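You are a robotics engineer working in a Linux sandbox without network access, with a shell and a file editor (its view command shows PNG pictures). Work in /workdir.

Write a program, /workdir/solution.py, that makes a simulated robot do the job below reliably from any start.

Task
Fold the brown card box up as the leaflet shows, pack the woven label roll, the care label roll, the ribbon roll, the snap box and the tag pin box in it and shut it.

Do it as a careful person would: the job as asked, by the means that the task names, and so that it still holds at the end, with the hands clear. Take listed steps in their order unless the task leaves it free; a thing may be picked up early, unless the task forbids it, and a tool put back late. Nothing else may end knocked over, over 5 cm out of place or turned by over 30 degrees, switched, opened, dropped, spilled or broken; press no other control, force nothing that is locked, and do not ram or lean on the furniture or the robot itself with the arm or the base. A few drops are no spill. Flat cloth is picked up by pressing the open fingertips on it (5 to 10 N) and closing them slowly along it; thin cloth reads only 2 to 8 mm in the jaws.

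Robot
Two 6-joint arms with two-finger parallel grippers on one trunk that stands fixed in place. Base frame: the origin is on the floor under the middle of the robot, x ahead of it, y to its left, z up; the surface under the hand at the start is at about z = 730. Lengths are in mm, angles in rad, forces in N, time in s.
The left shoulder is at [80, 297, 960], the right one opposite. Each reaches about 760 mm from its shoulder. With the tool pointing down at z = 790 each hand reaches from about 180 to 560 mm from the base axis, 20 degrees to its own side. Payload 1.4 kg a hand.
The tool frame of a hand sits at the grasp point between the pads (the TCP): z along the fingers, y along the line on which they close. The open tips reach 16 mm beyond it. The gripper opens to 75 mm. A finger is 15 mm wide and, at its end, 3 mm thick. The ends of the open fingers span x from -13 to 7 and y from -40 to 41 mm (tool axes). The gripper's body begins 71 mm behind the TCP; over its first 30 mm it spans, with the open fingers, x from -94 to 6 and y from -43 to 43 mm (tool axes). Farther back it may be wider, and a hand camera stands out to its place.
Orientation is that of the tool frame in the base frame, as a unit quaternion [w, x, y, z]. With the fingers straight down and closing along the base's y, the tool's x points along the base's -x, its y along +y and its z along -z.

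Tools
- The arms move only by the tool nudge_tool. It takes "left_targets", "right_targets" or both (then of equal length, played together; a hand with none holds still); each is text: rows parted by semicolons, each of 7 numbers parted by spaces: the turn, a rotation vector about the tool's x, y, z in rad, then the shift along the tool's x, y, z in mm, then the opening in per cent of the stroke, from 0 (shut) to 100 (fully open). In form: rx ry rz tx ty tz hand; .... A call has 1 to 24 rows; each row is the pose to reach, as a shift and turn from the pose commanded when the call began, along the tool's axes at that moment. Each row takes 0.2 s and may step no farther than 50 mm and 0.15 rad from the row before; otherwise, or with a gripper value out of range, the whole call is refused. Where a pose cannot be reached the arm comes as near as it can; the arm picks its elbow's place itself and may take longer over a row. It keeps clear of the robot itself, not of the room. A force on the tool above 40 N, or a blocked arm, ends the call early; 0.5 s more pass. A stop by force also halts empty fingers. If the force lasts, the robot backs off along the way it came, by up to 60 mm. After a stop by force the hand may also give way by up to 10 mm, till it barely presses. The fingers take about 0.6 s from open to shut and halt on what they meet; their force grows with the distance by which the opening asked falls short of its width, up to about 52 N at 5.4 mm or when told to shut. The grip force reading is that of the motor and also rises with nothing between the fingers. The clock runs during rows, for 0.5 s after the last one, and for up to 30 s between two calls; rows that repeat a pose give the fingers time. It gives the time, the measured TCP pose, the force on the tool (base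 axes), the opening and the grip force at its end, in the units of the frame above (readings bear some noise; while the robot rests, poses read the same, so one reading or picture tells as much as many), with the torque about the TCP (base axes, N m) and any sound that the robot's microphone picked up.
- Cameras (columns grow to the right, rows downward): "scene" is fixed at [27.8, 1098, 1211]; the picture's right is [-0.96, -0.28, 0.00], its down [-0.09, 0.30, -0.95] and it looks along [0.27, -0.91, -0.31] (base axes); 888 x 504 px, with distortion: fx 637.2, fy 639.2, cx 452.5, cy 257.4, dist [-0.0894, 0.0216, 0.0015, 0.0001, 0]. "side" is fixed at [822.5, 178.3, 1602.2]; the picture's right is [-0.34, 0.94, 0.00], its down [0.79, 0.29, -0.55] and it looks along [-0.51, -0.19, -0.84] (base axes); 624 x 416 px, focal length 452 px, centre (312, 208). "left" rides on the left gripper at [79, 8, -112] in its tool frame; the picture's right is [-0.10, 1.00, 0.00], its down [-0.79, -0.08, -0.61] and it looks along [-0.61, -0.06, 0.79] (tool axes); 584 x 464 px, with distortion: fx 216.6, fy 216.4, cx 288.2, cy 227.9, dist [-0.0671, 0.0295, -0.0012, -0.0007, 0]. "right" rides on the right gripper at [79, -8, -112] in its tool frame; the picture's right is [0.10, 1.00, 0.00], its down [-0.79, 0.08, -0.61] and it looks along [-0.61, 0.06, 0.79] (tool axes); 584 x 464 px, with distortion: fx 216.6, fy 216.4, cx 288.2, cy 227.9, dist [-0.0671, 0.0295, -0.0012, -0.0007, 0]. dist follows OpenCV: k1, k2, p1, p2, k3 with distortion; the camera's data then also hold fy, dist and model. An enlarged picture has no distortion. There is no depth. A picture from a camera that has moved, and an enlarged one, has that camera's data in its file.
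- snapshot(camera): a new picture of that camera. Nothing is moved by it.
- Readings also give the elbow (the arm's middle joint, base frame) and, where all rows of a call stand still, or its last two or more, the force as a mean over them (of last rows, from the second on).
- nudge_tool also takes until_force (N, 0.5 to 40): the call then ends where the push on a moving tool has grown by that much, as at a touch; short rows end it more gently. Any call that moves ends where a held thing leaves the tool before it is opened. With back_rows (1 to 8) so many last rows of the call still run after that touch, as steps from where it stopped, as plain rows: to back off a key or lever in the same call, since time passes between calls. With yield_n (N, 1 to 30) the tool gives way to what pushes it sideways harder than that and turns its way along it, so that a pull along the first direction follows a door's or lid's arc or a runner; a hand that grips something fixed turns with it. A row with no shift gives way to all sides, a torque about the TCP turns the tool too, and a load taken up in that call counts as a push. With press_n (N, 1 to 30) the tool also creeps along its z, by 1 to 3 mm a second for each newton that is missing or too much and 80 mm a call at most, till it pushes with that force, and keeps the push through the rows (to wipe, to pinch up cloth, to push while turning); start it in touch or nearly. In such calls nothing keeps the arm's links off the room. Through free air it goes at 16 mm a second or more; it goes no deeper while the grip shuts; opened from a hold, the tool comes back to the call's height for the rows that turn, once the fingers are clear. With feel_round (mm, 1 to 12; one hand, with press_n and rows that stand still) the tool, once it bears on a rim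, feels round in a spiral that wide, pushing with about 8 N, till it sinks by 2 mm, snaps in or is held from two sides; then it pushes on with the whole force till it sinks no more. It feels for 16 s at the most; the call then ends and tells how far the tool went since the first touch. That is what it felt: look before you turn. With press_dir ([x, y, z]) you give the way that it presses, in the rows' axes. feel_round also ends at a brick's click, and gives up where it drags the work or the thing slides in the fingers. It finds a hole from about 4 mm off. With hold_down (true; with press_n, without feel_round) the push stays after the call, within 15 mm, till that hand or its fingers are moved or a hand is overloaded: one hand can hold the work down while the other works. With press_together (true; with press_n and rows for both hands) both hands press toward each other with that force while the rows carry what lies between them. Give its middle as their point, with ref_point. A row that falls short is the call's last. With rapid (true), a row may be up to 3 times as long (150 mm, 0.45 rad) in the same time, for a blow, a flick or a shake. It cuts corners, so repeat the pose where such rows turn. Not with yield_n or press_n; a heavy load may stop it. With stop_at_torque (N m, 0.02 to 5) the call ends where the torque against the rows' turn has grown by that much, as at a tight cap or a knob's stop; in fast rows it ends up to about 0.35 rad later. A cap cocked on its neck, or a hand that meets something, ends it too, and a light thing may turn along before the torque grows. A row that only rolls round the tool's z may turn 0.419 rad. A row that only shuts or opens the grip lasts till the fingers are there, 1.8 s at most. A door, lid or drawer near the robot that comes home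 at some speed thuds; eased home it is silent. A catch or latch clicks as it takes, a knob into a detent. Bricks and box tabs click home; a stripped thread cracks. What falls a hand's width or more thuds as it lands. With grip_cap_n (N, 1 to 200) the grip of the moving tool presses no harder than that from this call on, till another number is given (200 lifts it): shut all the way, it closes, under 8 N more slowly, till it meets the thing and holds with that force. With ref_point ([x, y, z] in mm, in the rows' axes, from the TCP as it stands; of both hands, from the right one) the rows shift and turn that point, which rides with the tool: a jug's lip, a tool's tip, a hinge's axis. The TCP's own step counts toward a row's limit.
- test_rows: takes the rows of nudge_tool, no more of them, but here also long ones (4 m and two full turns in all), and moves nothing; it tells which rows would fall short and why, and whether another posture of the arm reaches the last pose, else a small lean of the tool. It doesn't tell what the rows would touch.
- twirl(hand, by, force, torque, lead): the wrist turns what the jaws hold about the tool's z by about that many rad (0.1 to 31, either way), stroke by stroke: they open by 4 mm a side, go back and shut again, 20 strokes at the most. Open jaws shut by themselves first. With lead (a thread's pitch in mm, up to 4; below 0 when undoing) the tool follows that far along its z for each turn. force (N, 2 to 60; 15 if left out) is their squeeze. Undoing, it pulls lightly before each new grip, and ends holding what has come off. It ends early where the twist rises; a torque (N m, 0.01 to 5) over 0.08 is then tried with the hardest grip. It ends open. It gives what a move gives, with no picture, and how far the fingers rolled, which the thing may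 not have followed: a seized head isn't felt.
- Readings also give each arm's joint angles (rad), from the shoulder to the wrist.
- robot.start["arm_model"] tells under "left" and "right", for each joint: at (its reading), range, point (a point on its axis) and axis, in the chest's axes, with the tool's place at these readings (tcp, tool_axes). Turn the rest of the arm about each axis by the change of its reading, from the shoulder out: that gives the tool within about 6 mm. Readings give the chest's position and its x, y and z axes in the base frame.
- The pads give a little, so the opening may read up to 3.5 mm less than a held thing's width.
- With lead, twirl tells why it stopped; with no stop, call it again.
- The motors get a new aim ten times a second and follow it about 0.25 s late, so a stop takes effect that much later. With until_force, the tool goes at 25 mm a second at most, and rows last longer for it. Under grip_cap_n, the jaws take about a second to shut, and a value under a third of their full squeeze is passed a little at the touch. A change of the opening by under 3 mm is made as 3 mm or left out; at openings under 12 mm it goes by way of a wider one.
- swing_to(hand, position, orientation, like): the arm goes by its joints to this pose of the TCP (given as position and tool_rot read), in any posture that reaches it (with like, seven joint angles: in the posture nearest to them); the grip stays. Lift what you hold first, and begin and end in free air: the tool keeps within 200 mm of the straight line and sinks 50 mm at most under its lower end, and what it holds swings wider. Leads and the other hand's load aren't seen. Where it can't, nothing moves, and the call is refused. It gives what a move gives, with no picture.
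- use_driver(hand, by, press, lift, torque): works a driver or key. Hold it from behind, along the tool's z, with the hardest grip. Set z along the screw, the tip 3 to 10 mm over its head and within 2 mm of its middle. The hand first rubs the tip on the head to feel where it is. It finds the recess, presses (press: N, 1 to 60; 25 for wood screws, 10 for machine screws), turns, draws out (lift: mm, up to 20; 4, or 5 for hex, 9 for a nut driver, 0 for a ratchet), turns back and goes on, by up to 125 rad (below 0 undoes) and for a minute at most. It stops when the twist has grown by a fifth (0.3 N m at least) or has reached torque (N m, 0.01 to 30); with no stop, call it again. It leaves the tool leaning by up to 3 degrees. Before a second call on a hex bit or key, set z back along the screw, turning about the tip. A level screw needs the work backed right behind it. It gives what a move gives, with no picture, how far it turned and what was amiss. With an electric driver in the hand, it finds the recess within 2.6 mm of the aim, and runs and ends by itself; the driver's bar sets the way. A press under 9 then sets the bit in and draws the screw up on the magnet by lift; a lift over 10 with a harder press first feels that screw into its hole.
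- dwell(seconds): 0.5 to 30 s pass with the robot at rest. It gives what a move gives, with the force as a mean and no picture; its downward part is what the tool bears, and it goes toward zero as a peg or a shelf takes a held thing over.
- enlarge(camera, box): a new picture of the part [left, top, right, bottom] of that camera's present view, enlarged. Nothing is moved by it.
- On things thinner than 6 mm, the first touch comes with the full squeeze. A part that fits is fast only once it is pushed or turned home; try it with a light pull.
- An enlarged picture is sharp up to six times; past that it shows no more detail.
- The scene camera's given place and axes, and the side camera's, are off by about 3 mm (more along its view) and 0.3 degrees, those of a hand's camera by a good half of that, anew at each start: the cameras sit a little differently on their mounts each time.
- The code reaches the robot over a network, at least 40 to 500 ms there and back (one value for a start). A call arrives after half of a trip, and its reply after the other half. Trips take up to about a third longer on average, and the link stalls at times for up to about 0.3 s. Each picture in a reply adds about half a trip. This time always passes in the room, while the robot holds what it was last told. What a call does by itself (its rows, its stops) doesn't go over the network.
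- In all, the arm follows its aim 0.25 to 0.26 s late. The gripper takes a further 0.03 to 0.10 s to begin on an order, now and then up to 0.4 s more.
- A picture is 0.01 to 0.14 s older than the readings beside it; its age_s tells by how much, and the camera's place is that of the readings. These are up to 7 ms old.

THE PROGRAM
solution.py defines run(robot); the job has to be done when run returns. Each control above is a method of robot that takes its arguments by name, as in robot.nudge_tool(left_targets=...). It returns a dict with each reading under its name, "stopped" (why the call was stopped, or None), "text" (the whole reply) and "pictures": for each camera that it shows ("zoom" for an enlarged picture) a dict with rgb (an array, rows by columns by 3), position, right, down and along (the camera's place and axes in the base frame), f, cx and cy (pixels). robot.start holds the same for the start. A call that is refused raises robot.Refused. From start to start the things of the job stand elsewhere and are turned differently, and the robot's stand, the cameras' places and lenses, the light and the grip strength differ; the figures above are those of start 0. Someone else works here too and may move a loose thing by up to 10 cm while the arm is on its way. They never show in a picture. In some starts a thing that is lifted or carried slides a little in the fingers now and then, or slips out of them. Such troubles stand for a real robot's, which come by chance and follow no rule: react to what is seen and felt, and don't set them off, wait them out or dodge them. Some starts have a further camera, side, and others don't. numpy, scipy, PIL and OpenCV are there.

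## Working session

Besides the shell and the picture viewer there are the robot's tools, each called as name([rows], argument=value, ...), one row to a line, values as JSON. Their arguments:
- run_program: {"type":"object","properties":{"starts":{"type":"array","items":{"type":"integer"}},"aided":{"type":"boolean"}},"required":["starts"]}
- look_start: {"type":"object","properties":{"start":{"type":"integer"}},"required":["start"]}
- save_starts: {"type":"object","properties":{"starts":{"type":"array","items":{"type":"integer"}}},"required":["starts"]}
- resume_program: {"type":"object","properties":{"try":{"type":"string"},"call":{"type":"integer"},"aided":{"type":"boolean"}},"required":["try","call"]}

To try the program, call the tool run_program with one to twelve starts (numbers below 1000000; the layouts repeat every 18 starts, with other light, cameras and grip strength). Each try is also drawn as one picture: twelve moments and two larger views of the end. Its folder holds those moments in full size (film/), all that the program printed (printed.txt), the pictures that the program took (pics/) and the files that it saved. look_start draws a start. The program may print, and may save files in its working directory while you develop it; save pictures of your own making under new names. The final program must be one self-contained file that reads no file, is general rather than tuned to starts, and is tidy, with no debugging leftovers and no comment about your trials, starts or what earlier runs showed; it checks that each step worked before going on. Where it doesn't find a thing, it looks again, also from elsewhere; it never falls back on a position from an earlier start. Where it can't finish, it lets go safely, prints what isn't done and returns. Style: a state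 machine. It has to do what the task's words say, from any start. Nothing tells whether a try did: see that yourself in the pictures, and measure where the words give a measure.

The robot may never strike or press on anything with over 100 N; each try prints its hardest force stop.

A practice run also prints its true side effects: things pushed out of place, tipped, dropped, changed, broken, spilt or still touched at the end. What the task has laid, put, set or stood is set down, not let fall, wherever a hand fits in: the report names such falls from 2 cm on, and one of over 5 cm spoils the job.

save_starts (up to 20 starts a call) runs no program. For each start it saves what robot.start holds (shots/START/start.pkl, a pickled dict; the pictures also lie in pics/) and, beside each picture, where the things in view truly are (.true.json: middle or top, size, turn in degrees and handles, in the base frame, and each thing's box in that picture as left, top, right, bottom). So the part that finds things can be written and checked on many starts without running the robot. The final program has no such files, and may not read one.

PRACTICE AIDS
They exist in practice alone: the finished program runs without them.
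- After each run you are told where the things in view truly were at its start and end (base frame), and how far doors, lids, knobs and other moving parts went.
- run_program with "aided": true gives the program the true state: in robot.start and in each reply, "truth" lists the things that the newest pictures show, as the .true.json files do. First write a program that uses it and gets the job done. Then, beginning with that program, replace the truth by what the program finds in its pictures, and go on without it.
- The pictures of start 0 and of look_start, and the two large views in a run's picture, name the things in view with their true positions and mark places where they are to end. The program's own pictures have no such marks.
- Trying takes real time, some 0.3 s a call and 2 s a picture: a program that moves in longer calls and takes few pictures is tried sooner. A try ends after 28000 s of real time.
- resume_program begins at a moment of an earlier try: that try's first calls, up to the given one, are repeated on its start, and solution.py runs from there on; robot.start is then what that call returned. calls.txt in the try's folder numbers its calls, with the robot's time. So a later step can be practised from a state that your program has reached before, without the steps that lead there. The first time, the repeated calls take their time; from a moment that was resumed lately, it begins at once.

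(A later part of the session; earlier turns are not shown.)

```bash
cd /workdir; cat src/1_base.py
```

```text
"""Fold the brown card box, pack the three rolls and the two small boxes in it, and shut it.

Lengths are in mm, forces in N, arm angles in rad and crease angles in degrees (0 is flat).
The arms are soft, so a push is made by commanding the joints past the pose by load over stiffness.
Folded card springs back to about 0.6 of its fold, so a crease that has to stand is overfolded.
"""
import re
from collections import Counter, namedtuple
from contextlib import suppress
from itertools import product
import cv2
import numpy as np
from scipy.spatial.distance import cdist
from scipy.spatial.transform import Rotation
HANDS=('left','right')
OTHER={'left':'right','right':'left'}
MIRROR={'left':-1.0,'right':1.0}
TABLE=730.0
UP=np.array([0,0,1.0])
OPEN=75.0
class Trouble(Exception):
    """A step could not go on as planned."""
class Moved(Trouble):
    """A thing is no longer where the step was planned for it."""
"§ Geometry"
def unit(v):
    v=np.asarray(v,float);return v/np.linalg.norm(v)
def wrap(angle): return (angle+np.pi)%(2*np.pi)-np.pi
def cos_sin(degrees): return np.cos(np.radians(degrees)),np.sin(np.radians(degrees))
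def rot_x(a):
    c,s=np.cos(a),np.sin(a);return np.array([[1,0,0],[0,c,-s],[0,s,c]])
def rot_y(a):
    c,s=np.cos(a),np.sin(a);return np.array([[c,0,s],[0,1,0],[-s,0,c]])
def rot_z(a):
    c,s=np.cos(a),np.sin(a);return np.array([[c,-s,0],[s,c,0],[0,0,1]])
def from_rotvec(v): return Rotation.from_rotvec(v).as_matrix()
def to_rotvec(R): return Rotation.from_matrix(R).as_rotvec()
def frame(R=np.eye(3),p=(0,0,0)):
    T=np.eye(4);T[:3,:3]=R;T[:3,3]=p;return T
def twist_frame(x): return frame(from_rotvec(x[:3]),x[3:6])
def axes_frame(y,z,p): return frame(np.stack([np.cross(y,z),y,z],1),p)
def inverse(T): return frame(T[:3,:3].T,-T[:3,:3].T@T[:3,3])
def apply(T,points): return np.asarray(points)@T[:3,:3].T+T[:3,3]
def between(A,B,t):
    turn=from_rotvec(t*to_rotvec(A[:3,:3].T@B[:3,:3]))
    return frame(A[:3,:3]@turn,A[:3,3]+t*(B[:3,3]-A[:3,3]))
def apart(A,B):
    """Distance and angle between two poses."""
    cosine=(np.trace(A[:3,:3].T@B[:3,:3])-1)/2
    return np.linalg.norm(A[:3,3]-B[:3,3]),np.arccos(np.clip(cosine,-1,1))
def raised(T,height): return frame(p=height*UP)@T
def backed(T,distance): return T@frame(p=[0,0,-distance])
def yaw_of(T): return np.arctan2(T[1,0],T[0,0])
def tip_of(T): return T[:3,3]+16*T[:3,2]
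def tool(tip,z,x):
    """The pose with the fingertips at tip, pointing along z, with the tool's x nearest to x."""
    z=unit(z);return axes_frame(unit(np.cross(z,x)),z,np.asarray(tip,float)-16*z)
def leaning(hand,tip,out=0,side=0,roll=0):
    """A pose at tip that leans outward and sideways (as tangents) and is rolled off the arm's plane."""
    radial=unit([tip[0]-60,tip[1]+MIRROR[hand]*300,0]);across=np.cross(UP,radial)
    return tool(tip,out*radial+side*across-UP,-np.cos(roll)*radial-np.sin(roll)*across)
"§ Arm model"
JOINT_LOW=np.array([-2.583,-1.536,0.035,-1.536,0.035,-2.059])
JOINT_HIGH=np.array([3.019,2.059,3.054,1.536,3.107,2.059])
STIFFNESS=np.array([80,80,80,10,10,10.0])
FRICTION=np.array([7.3,6.5,6.5,14,13.5,13])/1000
LOAD_FRICTION=np.array([2.3,2.3,2.4,10,12,10])/1000
BIAS=np.array([0,-2,-4.5,0,1,1])/1000
SAG=np.array([0,8,0,25,25,10])/1000
UPPER_ARM,FOREARM,WRIST=264.0,252.24,74.0
FLANGE=np.array([44,0,166.3])
def arm_chain(hand,q):
    """The tool's pose, and a point and the direction of each joint axis."""
    m=MIRROR[hand];base=np.array([60,-m*300,960.0]);swing=rot_z(m*q[0])
    shoulder=base+swing@[20,0,0]
    elbow=shoulder+swing@rot_y(q[1])@[0,0,UPPER_ARM]
    cuff=elbow+swing@rot_y(q[1]+q[2]-0.24)@[0,0,FOREARM]
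    pitched=swing@rot_y(q[1]+q[2]+q[3]);wrist=cuff+pitched@[0,0,WRIST]
    R=pitched@rot_x(m*(q[4]-np.pi/2))@rot_z(m*q[5])
    axes=[m*UP,swing[:,1],swing[:,1],swing[:,1],m*pitched[:,0],m*R[:,2]]
    return frame(R,wrist+R@FLANGE),np.array([base,shoulder,elbow,cuff,wrist,wrist]),np.array(axes)
def forward(hand,q): return arm_chain(hand,q)[0]
def solve_arm(hand,T):
    """Joint angles for a tool pose, or None if it is out of reach."""
    m=MIRROR[hand];wrist=T[:3,3]-T[:3,:3]@FLANGE-[60,-m*300,960.0]
    yaw=np.arctan2(wrist[1],wrist[0]);R=rot_z(-yaw)@T[:3,:3]
    pitch=(np.arctan2(R[0,2],R[2,2])+np.pi/4)%(2*np.pi)-np.pi/4
    tilt=-np.arcsin(np.clip(R[1,2],-1,1));rest=rot_x(-tilt)@rot_y(-pitch)@R
    out=np.hypot(wrist[0],wrist[1])-20-WRIST*np.sin(pitch);up=wrist[2]-WRIST*np.cos(pitch)
    cosine=(out**2+up**2-UPPER_ARM**2-FOREARM**2)/(2*UPPER_ARM*FOREARM)
    if abs(cosine)>1: return None
    elbow=np.arccos(cosine)
    lift=np.arctan2(out,up)-np.arctan2(FOREARM*np.sin(elbow),UPPER_ARM+FOREARM*cosine)
    roll=np.arctan2(rest[1,0],rest[0,0])
    return np.array([m*yaw,lift,elbow+0.24,pitch-lift-elbow-0.24,np.pi/2+m*tilt,m*roll])
def joint_margin(q): return -9 if q is None else min((q-JOINT_LOW).min(),(JOINT_HIGH-q).min())
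def point_jacobian(hand,q,point):
    _,points,axes=arm_chain(hand,q);return np.cross(axes,point-points).T
def compliance(hand,q,point):
    """How far a point of the hand gives way, in mm per newton."""
    J=point_jacobian(hand,q,point);return J/STIFFNESS@J.T/1000
def load_torques(hand,q,wrench):
    T,points,axes=arm_chain(hand,q)
    return np.cross(axes,T[:3,3]-points)@wrench[:3]/1000+axes@wrench[3:]
def weight_torques(hand,q):
    T,points,axes=arm_chain(hand,q);torques=np.zeros(6)
    centres=[*((points[1:4]+points[2:5])/2),apply(T,[-30,0,-105])]
    for centre,mass,n in zip(centres,(1.3,1.0,0.45,0.9),(2,3,4,6)):
        torques[:n]+=(np.cross(centre-points[:n],-9.81*mass*UP)*axes[:n]).sum(1)/1000
    return torques
def read_pose(reply,hand):
    return frame(Rotation.from_quat(np.roll(reply[hand+'_tool_rot'],-1)).as_matrix(),reply[hand+'_position'])
"§ The box and its contents"
"# The box's frame lies in the middle of its floor: x towards the right side, y towards the lid."
Panel=namedtuple('Panel','parent pivot axis outline')
def mirrored(outline): return [(-x,y) for x,y in outline[::-1]]
def symmetric(half): return half+mirrored(half)
SIDE=[(96.5,-63.5),(141.7,-63.5),(141.7,63.5),(96.5,63.5)]
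FRONT_EAR=[(99.5,-63.3),(99.5,-122),(129.5,-122),(139.7,-102),(139.7,-63.3)]
BACK_EAR=[(139.7,63.3),(139.7,95),(129.5,115.5),(99.5,115.5),(99.5,63.3)]
WING=[(92.5,117.7),(99,118.5),(107,124),(115,133),(122,144),(129,158),(129,213.5),(92.5,227.7)]
INNER_HALF=[(35,-162),(37.5,-165),(69,-165),(71,-162),(91,-162),(93.5,-118.2)]
PANELS={
 'floor':Panel(None,None,None,symmetric([(96.5,-66.5),(96.5,66.5)])),
 'right side':Panel('floor',(96.5,0),(0,-1),SIDE),'left side':Panel('floor',(-96.5,0),(0,1),mirrored(SIDE)),
 'right front ear':Panel('right side',(0,-63.3),(-1,0),FRONT_EAR),'left front ear':Panel('left side',(0,-63.3),(-1,0),mirrored(FRONT_EAR)),
 'right back ear':Panel('right side',(0,63.3),(1,0),BACK_EAR),'left back ear':Panel('left side',(0,63.3),(1,0),mirrored(BACK_EAR)),
 'front':Panel('floor',(0,-66.5),(-1,0),symmetric([(98,-111.5),(98,-72),(96.5,-66.5)])),
 'top':Panel('front',(0,-111.5),(-1,0),symmetric([(93.5,-118.2),(93.5,-111.5)])),
 'inner':Panel('top',(0,-118.2),(-1,0),symmetric(INNER_HALF)),
 'back':Panel('floor',(0,66.5),(1,0),symmetric([(96.5,66.5),(96.5,111.6)])),
 'lid':Panel('back',(0,111.6),(1,0),symmetric([(92.5,111.6),(92.5,234.6)])),
 'right wing':Panel('lid',(92.5,0),(0,-1),WING),'left wing':Panel('lid',(-92.5,0),(0,1),mirrored(WING)),
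 'flap':Panel('lid',(0,234.6),(1,0),symmetric([(87,234.6),(75.5,271.3)])),
}
NAMES=list(PANELS)
CREASES=NAMES[1:]
SIDES=('right side','left side')
EARS=('right front ear','left front ear','right back ear','left back ear')
WINGS=('right wing','left wing')
FRONT_WALL=('front','top','inner')
COVER=('back','lid','flap')+WINGS
HALF_CARD=1.5
"# A roll's size is its diameter twice; slots are places for the item in the box's frame."
ROLL_SLOTS=((-56,24),(0,26),(56,24))
CARTON_SLOTS=((-38,-27),(38,-27))
Item=namedtuple('Item','size height is_round colour slots')
ITEMS={'woven label roll':Item((46,46),18,True,'black',ROLL_SLOTS),'care label roll':Item((46,46),20,True,'white',ROLL_SLOTS),'ribbon roll':Item((42,42),17,True,'red',ROLL_SLOTS),
 'snap box':Item((52,36),20,False,'blue',CARTON_SLOTS),'tag pin box':Item((52,36),20,False,'green',CARTON_SLOTS)}
def carried_by(name):
    """Indices of a panel and of all panels that hang on it."""
    children=[n for n in CREASES if PANELS[n].parent==name]
    return [NAMES.index(name)]+[i for child in children for i in carried_by(child)]
CARRIED={name:carried_by(name) for name in NAMES}
def outline_of(name,z=0.0):
    return np.array([(x,y,z) for x,y in PANELS[name].outline])
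def panel_frames(angles):
    """For each panel, the map from the flat blank to the folded box."""
    frames={'floor':np.eye(4)}
    for name in CREASES:
        parent,pivot,axis,_=PANELS[name];pivot=np.array([*pivot,0.0]);angle=np.radians(angles.get(name,0))
        R=rot_x(axis[0]*angle) if axis[0] else rot_y(axis[1]*angle)
        frames[name]=frames[parent]@frame(R,pivot-R@pivot)
    return frames
def fold_points(frames,panels,points):
    T=np.array([frames[name] for name in NAMES])[panels]
    return np.einsum('nij,nj->ni',T[:,:3,:3],points)+T[:,:3,3]
def box_frame(pose): return frame(rot_z(pose[2]),[pose[0],pose[1],TABLE+HALF_CARD])
def sample_rims(step=5.0):
    """Points round every panel: the panel's index, the point, the rim's direction and its normal."""
    rows=[]
    for index,name in enumerate(NAMES):
        corners=outline_of(name);following=np.roll(corners,-1,0);sense=np.sign(np.cross(corners,following)[:,2].sum())
        for a,b in zip(corners,following):
            length=np.linalg.norm(b-a);along=(b-a)/length;n=int(round(length/step))
            rows+=[[index,*(a+(i+0.5)/n*(b-a)),*along,*(sense*np.cross(along,UP))] for i in range(n)]
    rows=np.array(rows);return rows[:,0].astype(int),rows[:,1:4],rows[:,4:7],rows[:,7:10]
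def sample_faces(step=12.0):
    """Points all over every panel: the panel's index and the point."""
    rows=[]
    for index,name in enumerate(NAMES):
        corners=np.float32(PANELS[name].outline)
        ticks=[np.linspace(a,b,int((b-a)/step)+2) for a,b in zip(corners.min(0),corners.max(0))]
        rows+=[[index,*p,0] for p in product(*ticks) if cv2.pointPolygonTest(corners,p,True)>-1]
    rows=np.array(rows,float);return rows[:,0].astype(int),rows[:,1:]
RIM_PANEL,RIM_POINT,RIM_ALONG,RIM_NORMAL=sample_rims()
FACE_PANEL,FACE_POINT=sample_faces()
def item_outline(name,grow=0.0):
    """The item's outline about its middle, at the height of its underside."""
    item=ITEMS[name];half=np.array(item.size)/2+grow
    if item.is_round: corners=np.c_[cos_sin(np.arange(0,360,15))]
    else: corners=np.array([(1,1),(-1,1),(-1,-1),(1,-1)])
    return np.c_[corners*half,np.zeros(len(corners))]
def item_distance(name,place,points):
    """Signed distance of points from an item whose underside is centred on the frame place."""
    item=ITEMS[name];local=apply(inverse(place),points)
    if item.is_round: side=np.hypot(local[...,0],local[...,1])-item.size[0]/2
    else:
        over=np.abs(local[...,:2])-np.array(item.size)/2
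        side=np.linalg.norm(np.maximum(over,0),axis=-1)+np.minimum(over.max(-1),0)
    return np.maximum(side,local[...,2]-item.height)
```

```bash
cd /workdir; cat src/2_pictures.py
```

```text
"§ Pictures"
def sample(image,pixels,outside=0):
    pixels=np.asarray(pixels,np.float32);grid=pixels.reshape(len(pixels),-1,2)
    values=cv2.remap(image,grid[...,0].copy(),grid[...,1].copy(),cv2.INTER_LINEAR,borderValue=outside)
    return values.reshape(pixels.shape[:-1])
def ramp(values,low,high): return np.clip((values-low)/(high-low),0,1)
def camera_frame(shot):
    u,_,v=np.linalg.svd(np.stack([shot['right'],shot['down'],shot['along']],1))
    return frame(u@v,shot['position'])
class Picture:
    """One picture with its lens, its reported camera pose and maps of its colours."""
    def __init__(self,camera,shot):
        self.camera=camera;self.reported=camera_frame(shot);self.joints=None
        self.focal=np.array([shot['f'],shot.get('fy',shot['f'])]);self.centre=np.array([shot['cx'],shot['cy']])
        self.distortion=shot.get('dist',[0]*5)
        rgb=cv2.GaussianBlur(np.float32(shot['rgb']),(0,0),0.7)+2
        value=rgb.mean(2);self.shape=value.shape;self.light=np.log(value)
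        red=np.log(rgb[...,0]/rgb[...,1]);yellow=np.log(rgb[...,1]/rgb[...,2])
        grey=self.grey_point(red,yellow,value);self.red=red-grey[0];self.yellow=yellow-grey[1]
        brown=(self.red*0.165+self.yellow*0.255)/0.0923;off_brown=(self.red*0.255-self.yellow*0.165)/0.304
        self.card=np.float32(ramp(brown,0,1)*np.exp(-(off_brown/0.11)**4)*ramp(brown,2.4,1.9))
        is_card=self.card>0.8;usual=np.median(value[is_card] if is_card.sum()>200 else value)
        dark=np.uint8((value<0.62*usual)&(self.card<0.5))
        dark=cv2.morphologyEx(dark,cv2.MORPH_OPEN,np.ones((5,5),np.uint8))
        self.free=np.float32(1-cv2.dilate(dark,np.ones((7,7),np.uint8)))
    @staticmethod
    def grey_point(red,yellow,value):
        """The colour cast: the commonest nearly grey colour."""
        lit=(value>70)&(value<245)
        counts,reds,yellows=np.histogram2d(red[lit][::3],yellow[lit][::3],bins=50,range=[[-0.25,0.25]]*2)
        i,j=np.unravel_index(cv2.GaussianBlur(counts,(0,0),1.5).argmax(),counts.shape)
        return float(reds[i]+0.005),float(yellows[j]+0.005)
    def project(self,points):
        depth=np.maximum(points[...,2],1e-3);x=points[...,0]/depth;y=points[...,1]/depth
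        k1,k2,p1,p2,k3=self.distortion;r2=np.minimum(x*x+y*y,9);gain=1+r2*(k1+r2*(k2+r2*k3))
        u=x*gain+2*p1*x*y+p2*(r2+2*x*x);v=y*gain+p1*(r2+2*y*y)+2*p2*x*y
        return np.stack([u,v],-1)*self.focal+self.centre
    def sees(self,points,pixels):
        ahead=(points[...,2]>20)&(np.hypot(points[...,0],points[...,1])<2.3*points[...,2])
        return ahead&(pixels>3).all(-1)&(pixels<np.array(self.shape[::-1])-4).all(-1)
    def plan_view(self,camera,corner,shape,step,z):
        """Where a level grid falls in the picture (rows along y, columns along x), and what is in view."""
        x,y=np.meshgrid(corner[0]+step*np.arange(shape[1]),corner[1]+step*np.arange(shape[0]))
        points=apply(inverse(camera),np.stack([x,y,np.full(x.shape,z)],-1));pixels=self.project(points)
        seen=self.sees(points,pixels);pixels[~seen]=-9
        return pixels,seen
    def fill(self,mask,corners,value=1):
        """Paint a polygon that is given in the camera's frame."""
        kept=[]
        for a,b in zip(corners,np.roll(corners,-1,0)):
            if a[2]>=15: kept.append(a)
            if (a[2]>=15)!=(b[2]>=15): kept.append(a+(b-a)*(15-a[2])/(b[2]-a[2]))
        if len(kept)<3: return
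        edge=np.linspace(kept,np.roll(kept,-1,0),10,endpoint=False,axis=1).reshape(-1,3)
        pixels=np.clip(self.project(edge),-4000,4000)
        cv2.fillPoly(mask,[np.int32((pixels*8).round())],value,shift=3)
    def box_mask(self,view,frames,panels=NAMES):
        mask=np.zeros(self.shape,np.uint8)
        for name,z in product(panels,(-HALF_CARD,HALF_CARD)): self.fill(mask,apply(view@frames[name],outline_of(name,z)))
        return np.float32(mask)
    def rims(self,view,frames):
        """The rims of all panels as seen: point on the blank, pixel, outward normal, weight, in view."""
        def seen_at(points): return apply(view,fold_points(frames,RIM_PANEL,points))
        middle=seen_at(RIM_POINT);pixels=self.project(middle)
        along=self.project(seen_at(RIM_POINT+RIM_ALONG))-pixels;scale=np.linalg.norm(along,axis=1)+1e-9
        normals=np.c_[along[:,1],-along[:,0]]/scale[:,None]
        def outward(offset): return np.where(((self.project(seen_at(RIM_POINT+offset))-pixels)*normals).sum(1)<0,-1,1)
        normals*=outward(RIM_NORMAL)[:,None]
        points=RIM_POINT+np.outer(outward(HALF_CARD*UP),HALF_CARD*UP);pixels=self.project(seen_at(points))
        return points,pixels,normals,np.clip(scale*1.25,0.2,1),self.sees(middle,pixels)
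    def silhouette(self,view,angles):
        """Those rim points that stand out against the background."""
        frames=panel_frames(angles);points,pixels,normals,weights,seen=self.rims(view,frames)
        beyond=pixels[:,None]+normals[:,None]*np.array([[2.5],[4],[6]])
        seen&=sample(self.box_mask(view,frames),beyond).max(1)<0.3
        return RIM_PANEL[seen],points[seen],pixels[seen],normals[seen],weights[seen]
    def card_edges(self,pixels,normals,reach):
        """Search along the normals for the end of the card: offsets, which were found, which are unhidden."""
        n=8;offsets=np.arange(-reach-n/2,reach+n/2+0.01,0.5);lines=pixels[:,None]+normals[:,None]*offsets[:,None]
        half=np.linspace(0.4,1,n);kernel=np.float32([[*half,0,*-half[::-1]]])/np.float32(half.sum())
        free=cv2.erode(sample(self.free,lines),np.ones((1,2*n+1),np.uint8))[:,n:-n]>0.9
        drop=cv2.filter2D(sample(self.card,lines),-1,kernel)[:,n:-n]*free;offsets=offsets[n:-n]
        best=(drop*(1-0.3*(offsets/reach)**2)).argmax(1);inner=np.clip(best,1,len(offsets)-2);rows=np.arange(len(best))
        before,peak,after=(drop[rows,inner+i] for i in(-1,0,1))
        shift=np.clip(0.5*(before-after)/np.minimum(before-2*peak+after,-1e-6),-1,1)
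        return offsets[inner]+0.5*shift,(peak>0.4)&(best==inner),free[:,len(offsets)//2]
"§ The estimate of the box and of the robot's own errors"
class Belief:
    """A Gaussian estimate of the arms' errors, the cameras' errors, the box's pose and its creases."""
    def __init__(self,start):
        blocks={'stand':[0.004,0.015,0.004,2,2,3],'scene':[0.005]*3+[3]*3,'box':[100,100,1],'lift':[0.002,0.002,0.3],'creases':[0.3]*len(CREASES)}
        for hand in HANDS:
            blocks['offset '+hand]=[0.012,0.015,0.015,0.03,0.035,0.025]
            blocks['mount '+hand]=[0.003]*3+[1.5]*3
            blocks['slack '+hand]=[0.002]*3+[0.005]*3
        ends=np.cumsum([len(block) for block in blocks.values()])
        self.index=dict(zip(blocks,np.split(np.arange(ends[-1]),ends[:-1])))
        self.index.update(zip(CREASES,self.index['creases'][:,None]))
        self.prior=np.concatenate(list(blocks.values()));self.mean=np.zeros(ends[-1]);self.cov=np.diag(self.prior**2)
        self.mount={hand:inverse(read_pose(start,hand))@camera_frame(start['pictures'][hand]) for hand in HANDS}
    def expect(self,block,value,spread):
        i=self.index[block];self.mean[i]=value;self.cov[i,:]=0;self.cov[:,i]=0;self.cov[i,i]=np.square(spread)
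    def loosen(self,block,spread):
        i=self.index[block];self.cov[i,i]+=np.square(spread)
    def part(self,block,x=None): return (self.mean if x is None else x)[self.index[block]]
    def angle(self,name): return self.part(name)[0]
    def angles(self,x=None): return dict(zip(CREASES,self.part('creases',x)))
    def box(self,x=None): return box_frame(self.part('box',x))
    def crease(self,name,changes=()):
        """A crease's frame: x outward along the parent panel, y along the crease, z off the parent's face."""
        parent,pivot,axis,_=PANELS[name];axis=np.array([*axis,0.0]);outward=np.cross(UP,axis)
        corners=outline_of(name);ends=corners[np.abs((corners-[*pivot,0])@outward)<0.1]
        return self.box()@panel_frames({**self.angles(),**dict(changes)})[parent]@axes_frame(-axis,UP,ends.mean(0))
    def standing(self,changes=(),skip=()):
        """Points on those parts of the box that rise above the table."""
        points=fold_points(panel_frames({**self.angles(),**dict(changes)}),FACE_PANEL,FACE_POINT)
        kept=(points[:,2]>6)&~np.isin(FACE_PANEL,[NAMES.index(name) for name in skip])
        return apply(self.box(),points[kept])
    def stand(self,x=None):
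        chest=frame(p=[60,0,960]);return chest@twist_frame(self.part('stand',x))@inverse(chest)
    def joint_error(self,hand,q,x=None):
        T,points,axes=arm_chain(hand,q);centre=(points[4]+T[:3,3])/2
        return self.part('offset '+hand,x)+SAG*(np.cross(centre-points,-UP)*axes).sum(1)/300
    def true_pose(self,hand,q,x=None,slack=0):
        return self.stand(x)@forward(hand,q+self.joint_error(hand,q,x)+slack)
    def motor_angles(self,hand,T):
        q=solve_arm(hand,inverse(self.stand())@T)
        return None if q is None else q-self.joint_error(hand,q)
    def picture(self,camera,shot):
        picture=Picture(camera,shot)
        if camera in HANDS:
            picture.joints=solve_arm(camera,picture.reported@inverse(self.mount[camera]))
            self.expect('slack '+camera,0,self.part('slack '+camera,self.prior))
        return picture
    def camera(self,picture,x=None):
        name=picture.camera
        if picture.joints is None: return picture.reported@twist_frame(self.part('scene',x))
        hand=self.true_pose(name,picture.joints,x,self.part('slack '+name,x))
        return hand@self.mount[name]@twist_frame(self.part('mount '+name,x))
    def view(self,picture,x=None):
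        """The box's frame as the picture's camera sees it."""
        roll,pitch,lift=self.part('lift',x)
        return inverse(self.camera(picture,x))@self.box(x)@twist_frame([roll,pitch,0,0,0,lift])
    def linearise(self,picture,x,panels,points,normals):
        """The pixels of some rim points, and how they move along their normals with the state."""
        view=self.view(picture,x);frames=panel_frames(self.angles(x))
        folded=fold_points(frames,panels,points);seen=apply(view,folded);pixels=picture.project(seen)
        slope=np.stack([((picture.project(seen+0.05*e)-pixels)*normals).sum(1)/0.05 for e in np.eye(3)],1)
        twist_slope=np.c_[np.cross(seen,slope),slope];J=np.zeros((len(panels),len(x)));name=picture.camera
        blocks=['scene'] if picture.joints is None else ['stand','offset '+name,'mount '+name,'slack '+name]
        for i in np.concatenate([self.index[block] for block in blocks+['box','lift']]):
            nudged=x.copy();nudged[i]+=1e-5;D=self.view(picture,nudged)@inverse(view)
            J[:,i]=twist_slope@np.r_[D[2,1],D[0,2],D[1,0],D[:3,3]]/1e-5
        for crease in CREASES:
            moved=np.isin(panels,CARRIED[crease]);T=frames[crease];panel=PANELS[crease]
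            swing=np.cross(T[:3,:3]@[*panel.axis,0],folded[moved]-apply(T,[*panel.pivot,0]))
            J[moved,self.index[crease][0]]=np.radians((swing*(slope[moved]@view[:3,:3])).sum(1))
        return pixels,J
    def fit(self,pictures,reaches=(20,13,8,5,4,3),least=0.55):
        """Fit the box's outline. The result is kept if that share of it matches; the share is returned."""
        x=self.mean.copy();prior=np.linalg.inv(self.cov)
        for reach in reaches:
            matches=[];unhidden=0
            for picture in pictures:
                panels,points,pixels,normals,weights=picture.silhouette(self.view(picture,x),self.angles(x))
                if len(panels)<6: continue
                offsets,found,free=picture.card_edges(pixels,normals,reach);unhidden+=free.sum()
                targets=pixels+normals*offsets[:,None]
                if found.sum()>3: matches.append((picture,*(a[found] for a in(panels,points,normals,targets,weights))))
            for width in(max(0.8,reach/2.5),max(0.8,reach/4.5)):
                information=prior.copy();gradient=prior@(x-self.mean);matched=0
                for picture,panels,points,normals,targets,weights in matches:
                    pixels,J=self.linearise(picture,x,panels,points,normals);miss=((pixels-targets)*normals).sum(1)
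                    trust=weights/(1+(miss/width)**2)**2/(4*width**2)
                    information+=J.T@(J*trust[:,None]);gradient+=J.T@(trust*miss);matched+=(np.abs(miss)<1.5).sum()
                x=x-np.linalg.solve(information,gradient)
        share=matched/max(unhidden,50)
        if share>=least:
            cov=np.linalg.inv(information);self.mean,self.cov=x,(cov+cov.T)/2
        return share
    def locate(self,pictures,turn=np.pi):
        """Search the table for the box's outline, turned by up to turn. Returns its pose and the fit."""
        step,corner,shape,half=4,np.array([-180,-760]),(380,300),80
        pose=self.part('box');frames=panel_frames(self.angles());layers=[]
        for picture in pictures:
            camera=self.camera(picture);pixels,_=picture.plan_view(camera,corner,shape,step,TABLE)
            eye=apply(inverse(self.box()),camera[:3,3]);shadow=np.zeros((2*half+1,)*2,np.uint8)
            for name in NAMES:
                points=apply(frames[name],outline_of(name));stretch=eye[2]/np.maximum(eye[2]-points[:,2:],30)
                cv2.fillPoly(shadow,[np.int32((eye+(points-eye)*stretch)[:,:2]/step+half+0.5)],1)
            template=2.0*shadow-cv2.dilate(shadow,np.ones((11,11),np.uint8))
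            layers.append((sample((2*picture.card-1)*picture.free,pixels),np.float32(template)))
        best=(-np.inf,pose)
        for yaw in pose[2]+np.arange(-turn,turn+0.01,0.05):
            M=cv2.getRotationMatrix2D((half,half),-np.degrees(yaw),1)
            score=sum(cv2.matchTemplate(seen,cv2.warpAffine(template,M,template.shape),cv2.TM_CCORR) for seen,template in layers)
            _,peak,_,at=cv2.minMaxLoc(score)
            if peak>best[0]: best=(peak,np.r_[corner+step*(np.array(at)+half),yaw])
        return best[1],best[0]/sum(np.abs(template).sum() for _,template in layers)
```

```bash
cd /workdir; cat src/3_finding.py src/4_rig.py
```

```text
"§ Finding the items"
def colour_map(picture,colour):
    """How much each pixel looks like the body of an item of that colour."""
    red,yellow=picture.red,picture.yellow
    if colour=='red': return np.clip(red-np.abs(yellow),0,1.3)
    if colour=='blue': return ramp(-yellow,0.05,0.35)*ramp(-red,0.02,0.2)
    if colour=='green': return ramp(-red,0.05,0.35)*ramp(yellow,0.0,0.15)
    return picture.light if colour=='white' else -picture.light
def ring_mean(layer,inner,outer,sector=None):
    y,x=np.mgrid[-outer:outer+1,-outer:outer+1];ring=(np.hypot(x,y)>=inner)&(np.hypot(x,y)<=outer)
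    if sector is not None: ring&=np.abs(wrap(np.arctan2(y,x)-sector*np.pi/3))<np.pi/6
    return cv2.filter2D(layer,-1,np.float32(ring/ring.sum()))
def roll_response(colour,layer,tint):
    """How well a roll is centred on each pixel of a plan view at 1 mm a pixel; 1 is a sure match."""
    sectors=range(6)
    if colour=='white':
        steps=np.sort([ring_mean(layer,17,21,s)-ring_mean(layer,25,29,s) for s in sectors],0)
        core=ring_mean(layer,8,10);groove=np.minimum(ring_mean(layer,0,4),ring_mean(layer,13,16))-core
        rough=np.sqrt(np.maximum(ring_mean(layer**2,13,20)-ring_mean(layer,13,20)**2,0))
        plain=ramp(rough,0.16,0.08)*ramp(ring_mean(tint,12,20),0.25,0.15)
        return np.sqrt(np.maximum(steps[1]+steps[2],0)*np.maximum(groove+0.005,0)/0.015)*plain
    body=np.min([ring_mean(layer,12,19,s) for s in sectors],0);response=body-ring_mean(layer,0,8)
    if colour=='red': return response/0.35*ramp(body,0.35,0.6)
    surround=np.sort([ring_mean(layer,27,31,s) for s in sectors],0)[1]
    return response/0.6*ramp(body-surround,0.1,0.4)*ramp(ring_mean(tint,12,19),0.6,0.4)
def match_carton(name,layer,slant):
    """Match a small box's label, rim and sides in a plan view. Returns the score, the pixel and the turn."""
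    half=45;best=(0,None,0)
    def paint(corners):
        mask=np.zeros((2*half+1,)*2,np.uint8)
        return np.float32(cv2.fillConvexPoly(mask,cv2.convexHull(np.int32((corners[:,:2]+half)*8)),1,shift=3))
    for offsets in(np.arange(0,180,9),np.arange(-6,7,1.5)):
        for yaw in best[2]+np.radians(offsets):
            top,label=(item_outline(name,grow)@rot_z(yaw).T for grow in(0,-3.5))
            template=cv2.GaussianBlur(paint(np.r_[top,top+slant])-paint(label),(0,0),1.2)
            _,peak,_,at=cv2.minMaxLoc(cv2.matchTemplate(layer,template,cv2.TM_CCOEFF_NORMED))
            if peak>best[0]: best=(peak,np.array(at)+half,yaw)
    return best[0]/0.6,best[1],best[2]
def find_item(name,picture,camera,middle,half,z):
    """Look for an item standing at height z within half (x, y) of middle. Returns a score and its place."""
    item=ITEMS[name];top=z+item.height;edge=36
    colour=np.float32(colour_map(picture,item.colour))
    def plan(middle,half):
        corner=np.round(middle[:2])-half
        return corner,*picture.plan_view(camera,corner,(2*half[1]+1,2*half[0]+1),1,top)
    corner,pixels,seen=plan(middle,np.array(half)+edge);layer=sample(colour,pixels)
    if item.is_round:
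        tint=sample(np.float32(np.hypot(picture.red,picture.yellow)),pixels)
        response=roll_response(item.colour,layer,tint)*(ring_mean(np.float32(seen),0,24)>0.97)
        _,score,_,at=cv2.minMaxLoc(cv2.GaussianBlur(response,(0,0),1.5)[edge:-edge,edge:-edge])
        return score,frame(p=[*(corner+at+edge),z])
    _,amount,_,at=cv2.minMaxLoc(ring_mean(layer,0,34)[edge:-edge,edge:-edge])
    if amount<0.04: return 0,None
    middle=corner+at+edge;corner,pixels,seen=plan(middle,np.array([75,75]))
    slant=(camera[:3,3]-[*middle,top])*item.height/(camera[2,3]-z)
    score,at,yaw=match_carton(name,sample(colour,pixels),slant)
    if at is None or not seen[at[1]-28:at[1]+29,at[0]-28:at[0]+29].all(): return 0,None
    return score,frame(rot_z(yaw),[*(corner+at),z])
"§ Moving the soft arms"
class Step(namedtuple('Step','pose width force point',defaults=(None,None,None))):
    """A tool pose with the jaws' opening, and the force that the hand is to put on a point."""
    def wrench(self):
        if self.force is None: return np.zeros(6)
        point=tip_of(self.pose) if self.point is None else self.point
        return np.r_[self.force,np.cross((point-self.pose[:3,3])/1000,self.force)]
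    def adding(self,force): return self._replace(force=force+(0 if self.force is None else self.force))
    def slack(self): return self._replace(force=None)
    def up(self,height): return Step(raised(self.pose,height),self.width)
    def back(self,distance): return Step(backed(self.pose,distance),self.width)
Row=namedtuple('Row','q wrench width')
def rows_text(origin,poses,widths):
    rows=[]
    for T,width in zip(poses,widths):
        D=inverse(origin)@T;percent=np.clip(100*width/OPEN,0,100)
        rows.append(' '.join(f'{v:.5f}' for v in(*to_rotvec(D[:3,:3]),*D[:3,3],percent)))
    return '; '.join(rows)
def split_long_rows(last,targets):
    """Cut each hand's (pose, width) targets into rows that are short enough, keeping the hands in step."""
    rows={hand:[] for hand in targets};last=dict(last)
    for together in zip(*targets.values()):
        spans=np.array([apart(last[hand],T) for hand,(T,_) in zip(targets,together)])
        n=int((spans/[49,0.147]).max())+1
        for hand,(T,width) in zip(targets,together):
            rows[hand]+=[(between(last[hand],T,(i+1)/n),width) for i in range(n)];last[hand]=T
    return rows
class Rig:
    """Both arms. It keeps account of what was commanded, as all motion is relative to that."""
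    def __init__(self,robot):
        self.robot=robot;self.reply=robot.start;self.belief=Belief(robot.start)
        self.commanded={hand:read_pose(self.reply,hand) for hand in HANDS}
        self.wanted={hand:Row(self.joints(hand),np.zeros(6),OPEN) for hand in HANDS}
        self.heading={hand:np.zeros(6) for hand in HANDS}
        self.adrift=set();self.clicks=0
    def call(self,name,**arguments):
        try: reply=getattr(self.robot,name)(**arguments)
        except self.robot.Refused as refusal: raise Trouble(f'{name} was refused: {refusal}') from refusal
        if 'left_position' in reply: self.reply=reply
        self.clicks+=sum(line.count('click') for line in re.findall('heard:.*',reply['text']))
        return reply
    def snapshot(self,camera):
        return self.belief.picture(camera,self.call('snapshot',camera=camera)['pictures'][camera])
    def joints(self,hand):
        fine=solve_arm(hand,read_pose(self.reply,hand));coarse=np.delete(self.reply[hand+'_joint angles'],2)
        return fine if fine is not None and np.abs(fine-coarse).max()<0.004 else coarse
    def opening(self,hand): return self.reply[hand+'_gripper_width']
    def pose(self,hand): return self.belief.true_pose(hand,self.joints(hand))
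    def aim(self,hand): return self.belief.true_pose(hand,self.wanted[hand].q)
    def reached(self,hand,step):
        """Where the step's point of contact has really got to."""
        return apply(self.pose(hand)@inverse(step.pose),tip_of(step.pose) if step.point is None else step.point)
    def command_for(self,hand,row,most):
        """The pose to command so that the arm, with its friction, bears the row's load at the row's angles."""
        torques=load_torques(hand,row.q,row.wrench);torques*=min(1,most/max(1e-9,np.abs(torques/STIFFNESS).max()))
        friction=FRICTION+LOAD_FRICTION*np.abs(torques-weight_torques(hand,row.q))
        q=row.q+friction*self.heading[hand]+BIAS+torques/STIFFNESS
        return forward(hand,np.clip(q,JOINT_LOW+0.002,JOINT_HIGH-0.002))
    def take_stock(self):
        """After a stop both hands are commanded to where they are."""
        self.adrift=set(HANDS)
        for hand in HANDS:
            self.commanded[hand]=read_pose(self.reply,hand);self.heading[hand]=np.zeros(6)
            self.wanted[hand]=Row(self.joints(hand),np.zeros(6),self.wanted[hand].width)
    def send(self,targets,carrying=False,**options):
        """Play (pose, width) targets. Card that slips from the jaws is no trouble; a carried item is."""
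        rows=split_long_rows(self.commanded,targets)
        while left:=len(next(iter(rows.values()))):
            n=-(-left//-(-left//24))
            texts={hand+'_targets':rows_text(self.commanded[hand],*zip(*rows[hand][:n])) for hand in rows}
            reply=self.call('nudge_tool',**texts,**options)
            if reply['stopped'] and(carrying or 'left the tool' not in reply['text']):
                self.take_stock();raise Trouble(f"stopped: {reply['stopped']}")
            if reply['stopped']:
                n=int(re.search(r'in row (\d+)',reply['text'])[1])-1
                rest={hand:rows.get(hand,[(self.commanded[hand],self.wanted[hand].width)]*left)[n:] for hand in HANDS}
                self.commanded={hand:read_pose(reply,hand) for hand in HANDS};self.adrift=set(HANDS)
                rows=split_long_rows(self.commanded,rest);continue
            self.commanded.update({hand:rows[hand][n-1][0] for hand in rows})
            self.check_reach(reply,rows);rows={hand:rows[hand][n:] for hand in rows}
    def check_reach(self,reply,hands):
        misses=[float(mm) for mm in re.findall(r'short by ([\d.]+) mm',reply['text'])]
        if misses: self.adrift|=set(hands)
        if misses and max(misses)>14:
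            for hand in hands:
                self.wanted[hand]=self.wanted[hand]._replace(q=self.joints(hand))
                self.commanded[hand]=self.command_for(hand,self.wanted[hand],0.17)
            raise Trouble('a pose was out of reach')
    def realign(self):
        """Give hands whose commanded pose is in doubt an absolute one. They must be in free air."""
        for hand in sorted(self.adrift):
            q=self.wanted[hand].q;T=forward(hand,q);turn=np.roll(Rotation.from_matrix(T[:3,:3]).as_quat(),1)
            self.adrift.discard(hand)
            self.call('swing_to',hand=hand,position=T[:3,3].tolist(),orientation=turn.tolist(),like=np.insert(q,2,0).tolist())
            self.commanded[hand]=T;self.heading[hand]=np.zeros(6)
    def play(self,paths,hold=0,**options):
        """Play each hand's rows together, and keep the last for hold more rows."""
        n=max(len(path) for path in paths.values())+hold;targets={hand:[] for hand in paths}
        for hand,path in paths.items():
            for i,row in enumerate(path+path[-1:]*(n-len(path))):
                self.heading[hand]=np.clip(self.heading[hand]+(row.q-self.wanted[hand].q)/0.003,-1,1)
                self.wanted[hand]=row
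                targets[hand].append((self.command_for(hand,row,0.17 if i==n-1 else 0.26),row.width))
        self.send(targets,**options)
    def line(self,hand,steps,speed=80,turn=0.6):
        """Rows that go straight from step to step."""
        rows=[];start=self.aim(hand);_,load,width=self.wanted[hand]
        for step in steps:
            width=width if step.width is None else step.width;change=step.wrench()-load;distance,angle=apart(start,step.pose)
            n=int(max(5*distance/speed,5*angle/turn,np.linalg.norm(change)/7)-1e-4)+1
            for t in np.arange(1,n+1)/n:
                q=self.belief.motor_angles(hand,between(start,step.pose,t))
                if joint_margin(q)<0: raise Trouble(f'the {hand} hand cannot reach {step.pose[:3,3].round()}')
                rows.append(Row(q,load+t*change,width))
            start,load=step.pose,load+change
        return rows
    def move(self,hand,steps,speed=80,turn=0.6,hold=0,**options):
        self.play({hand:self.line(hand,steps,speed,turn)},hold,**options)
    def move_both(self,steps,speed=80,hold=0,**options):
        self.play({hand:self.line(hand,steps[hand],speed) for hand in steps},hold,**options)
    def stay(self,hand,rows,**options): self.play({hand:[self.wanted[hand]]*rows},**options)
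```

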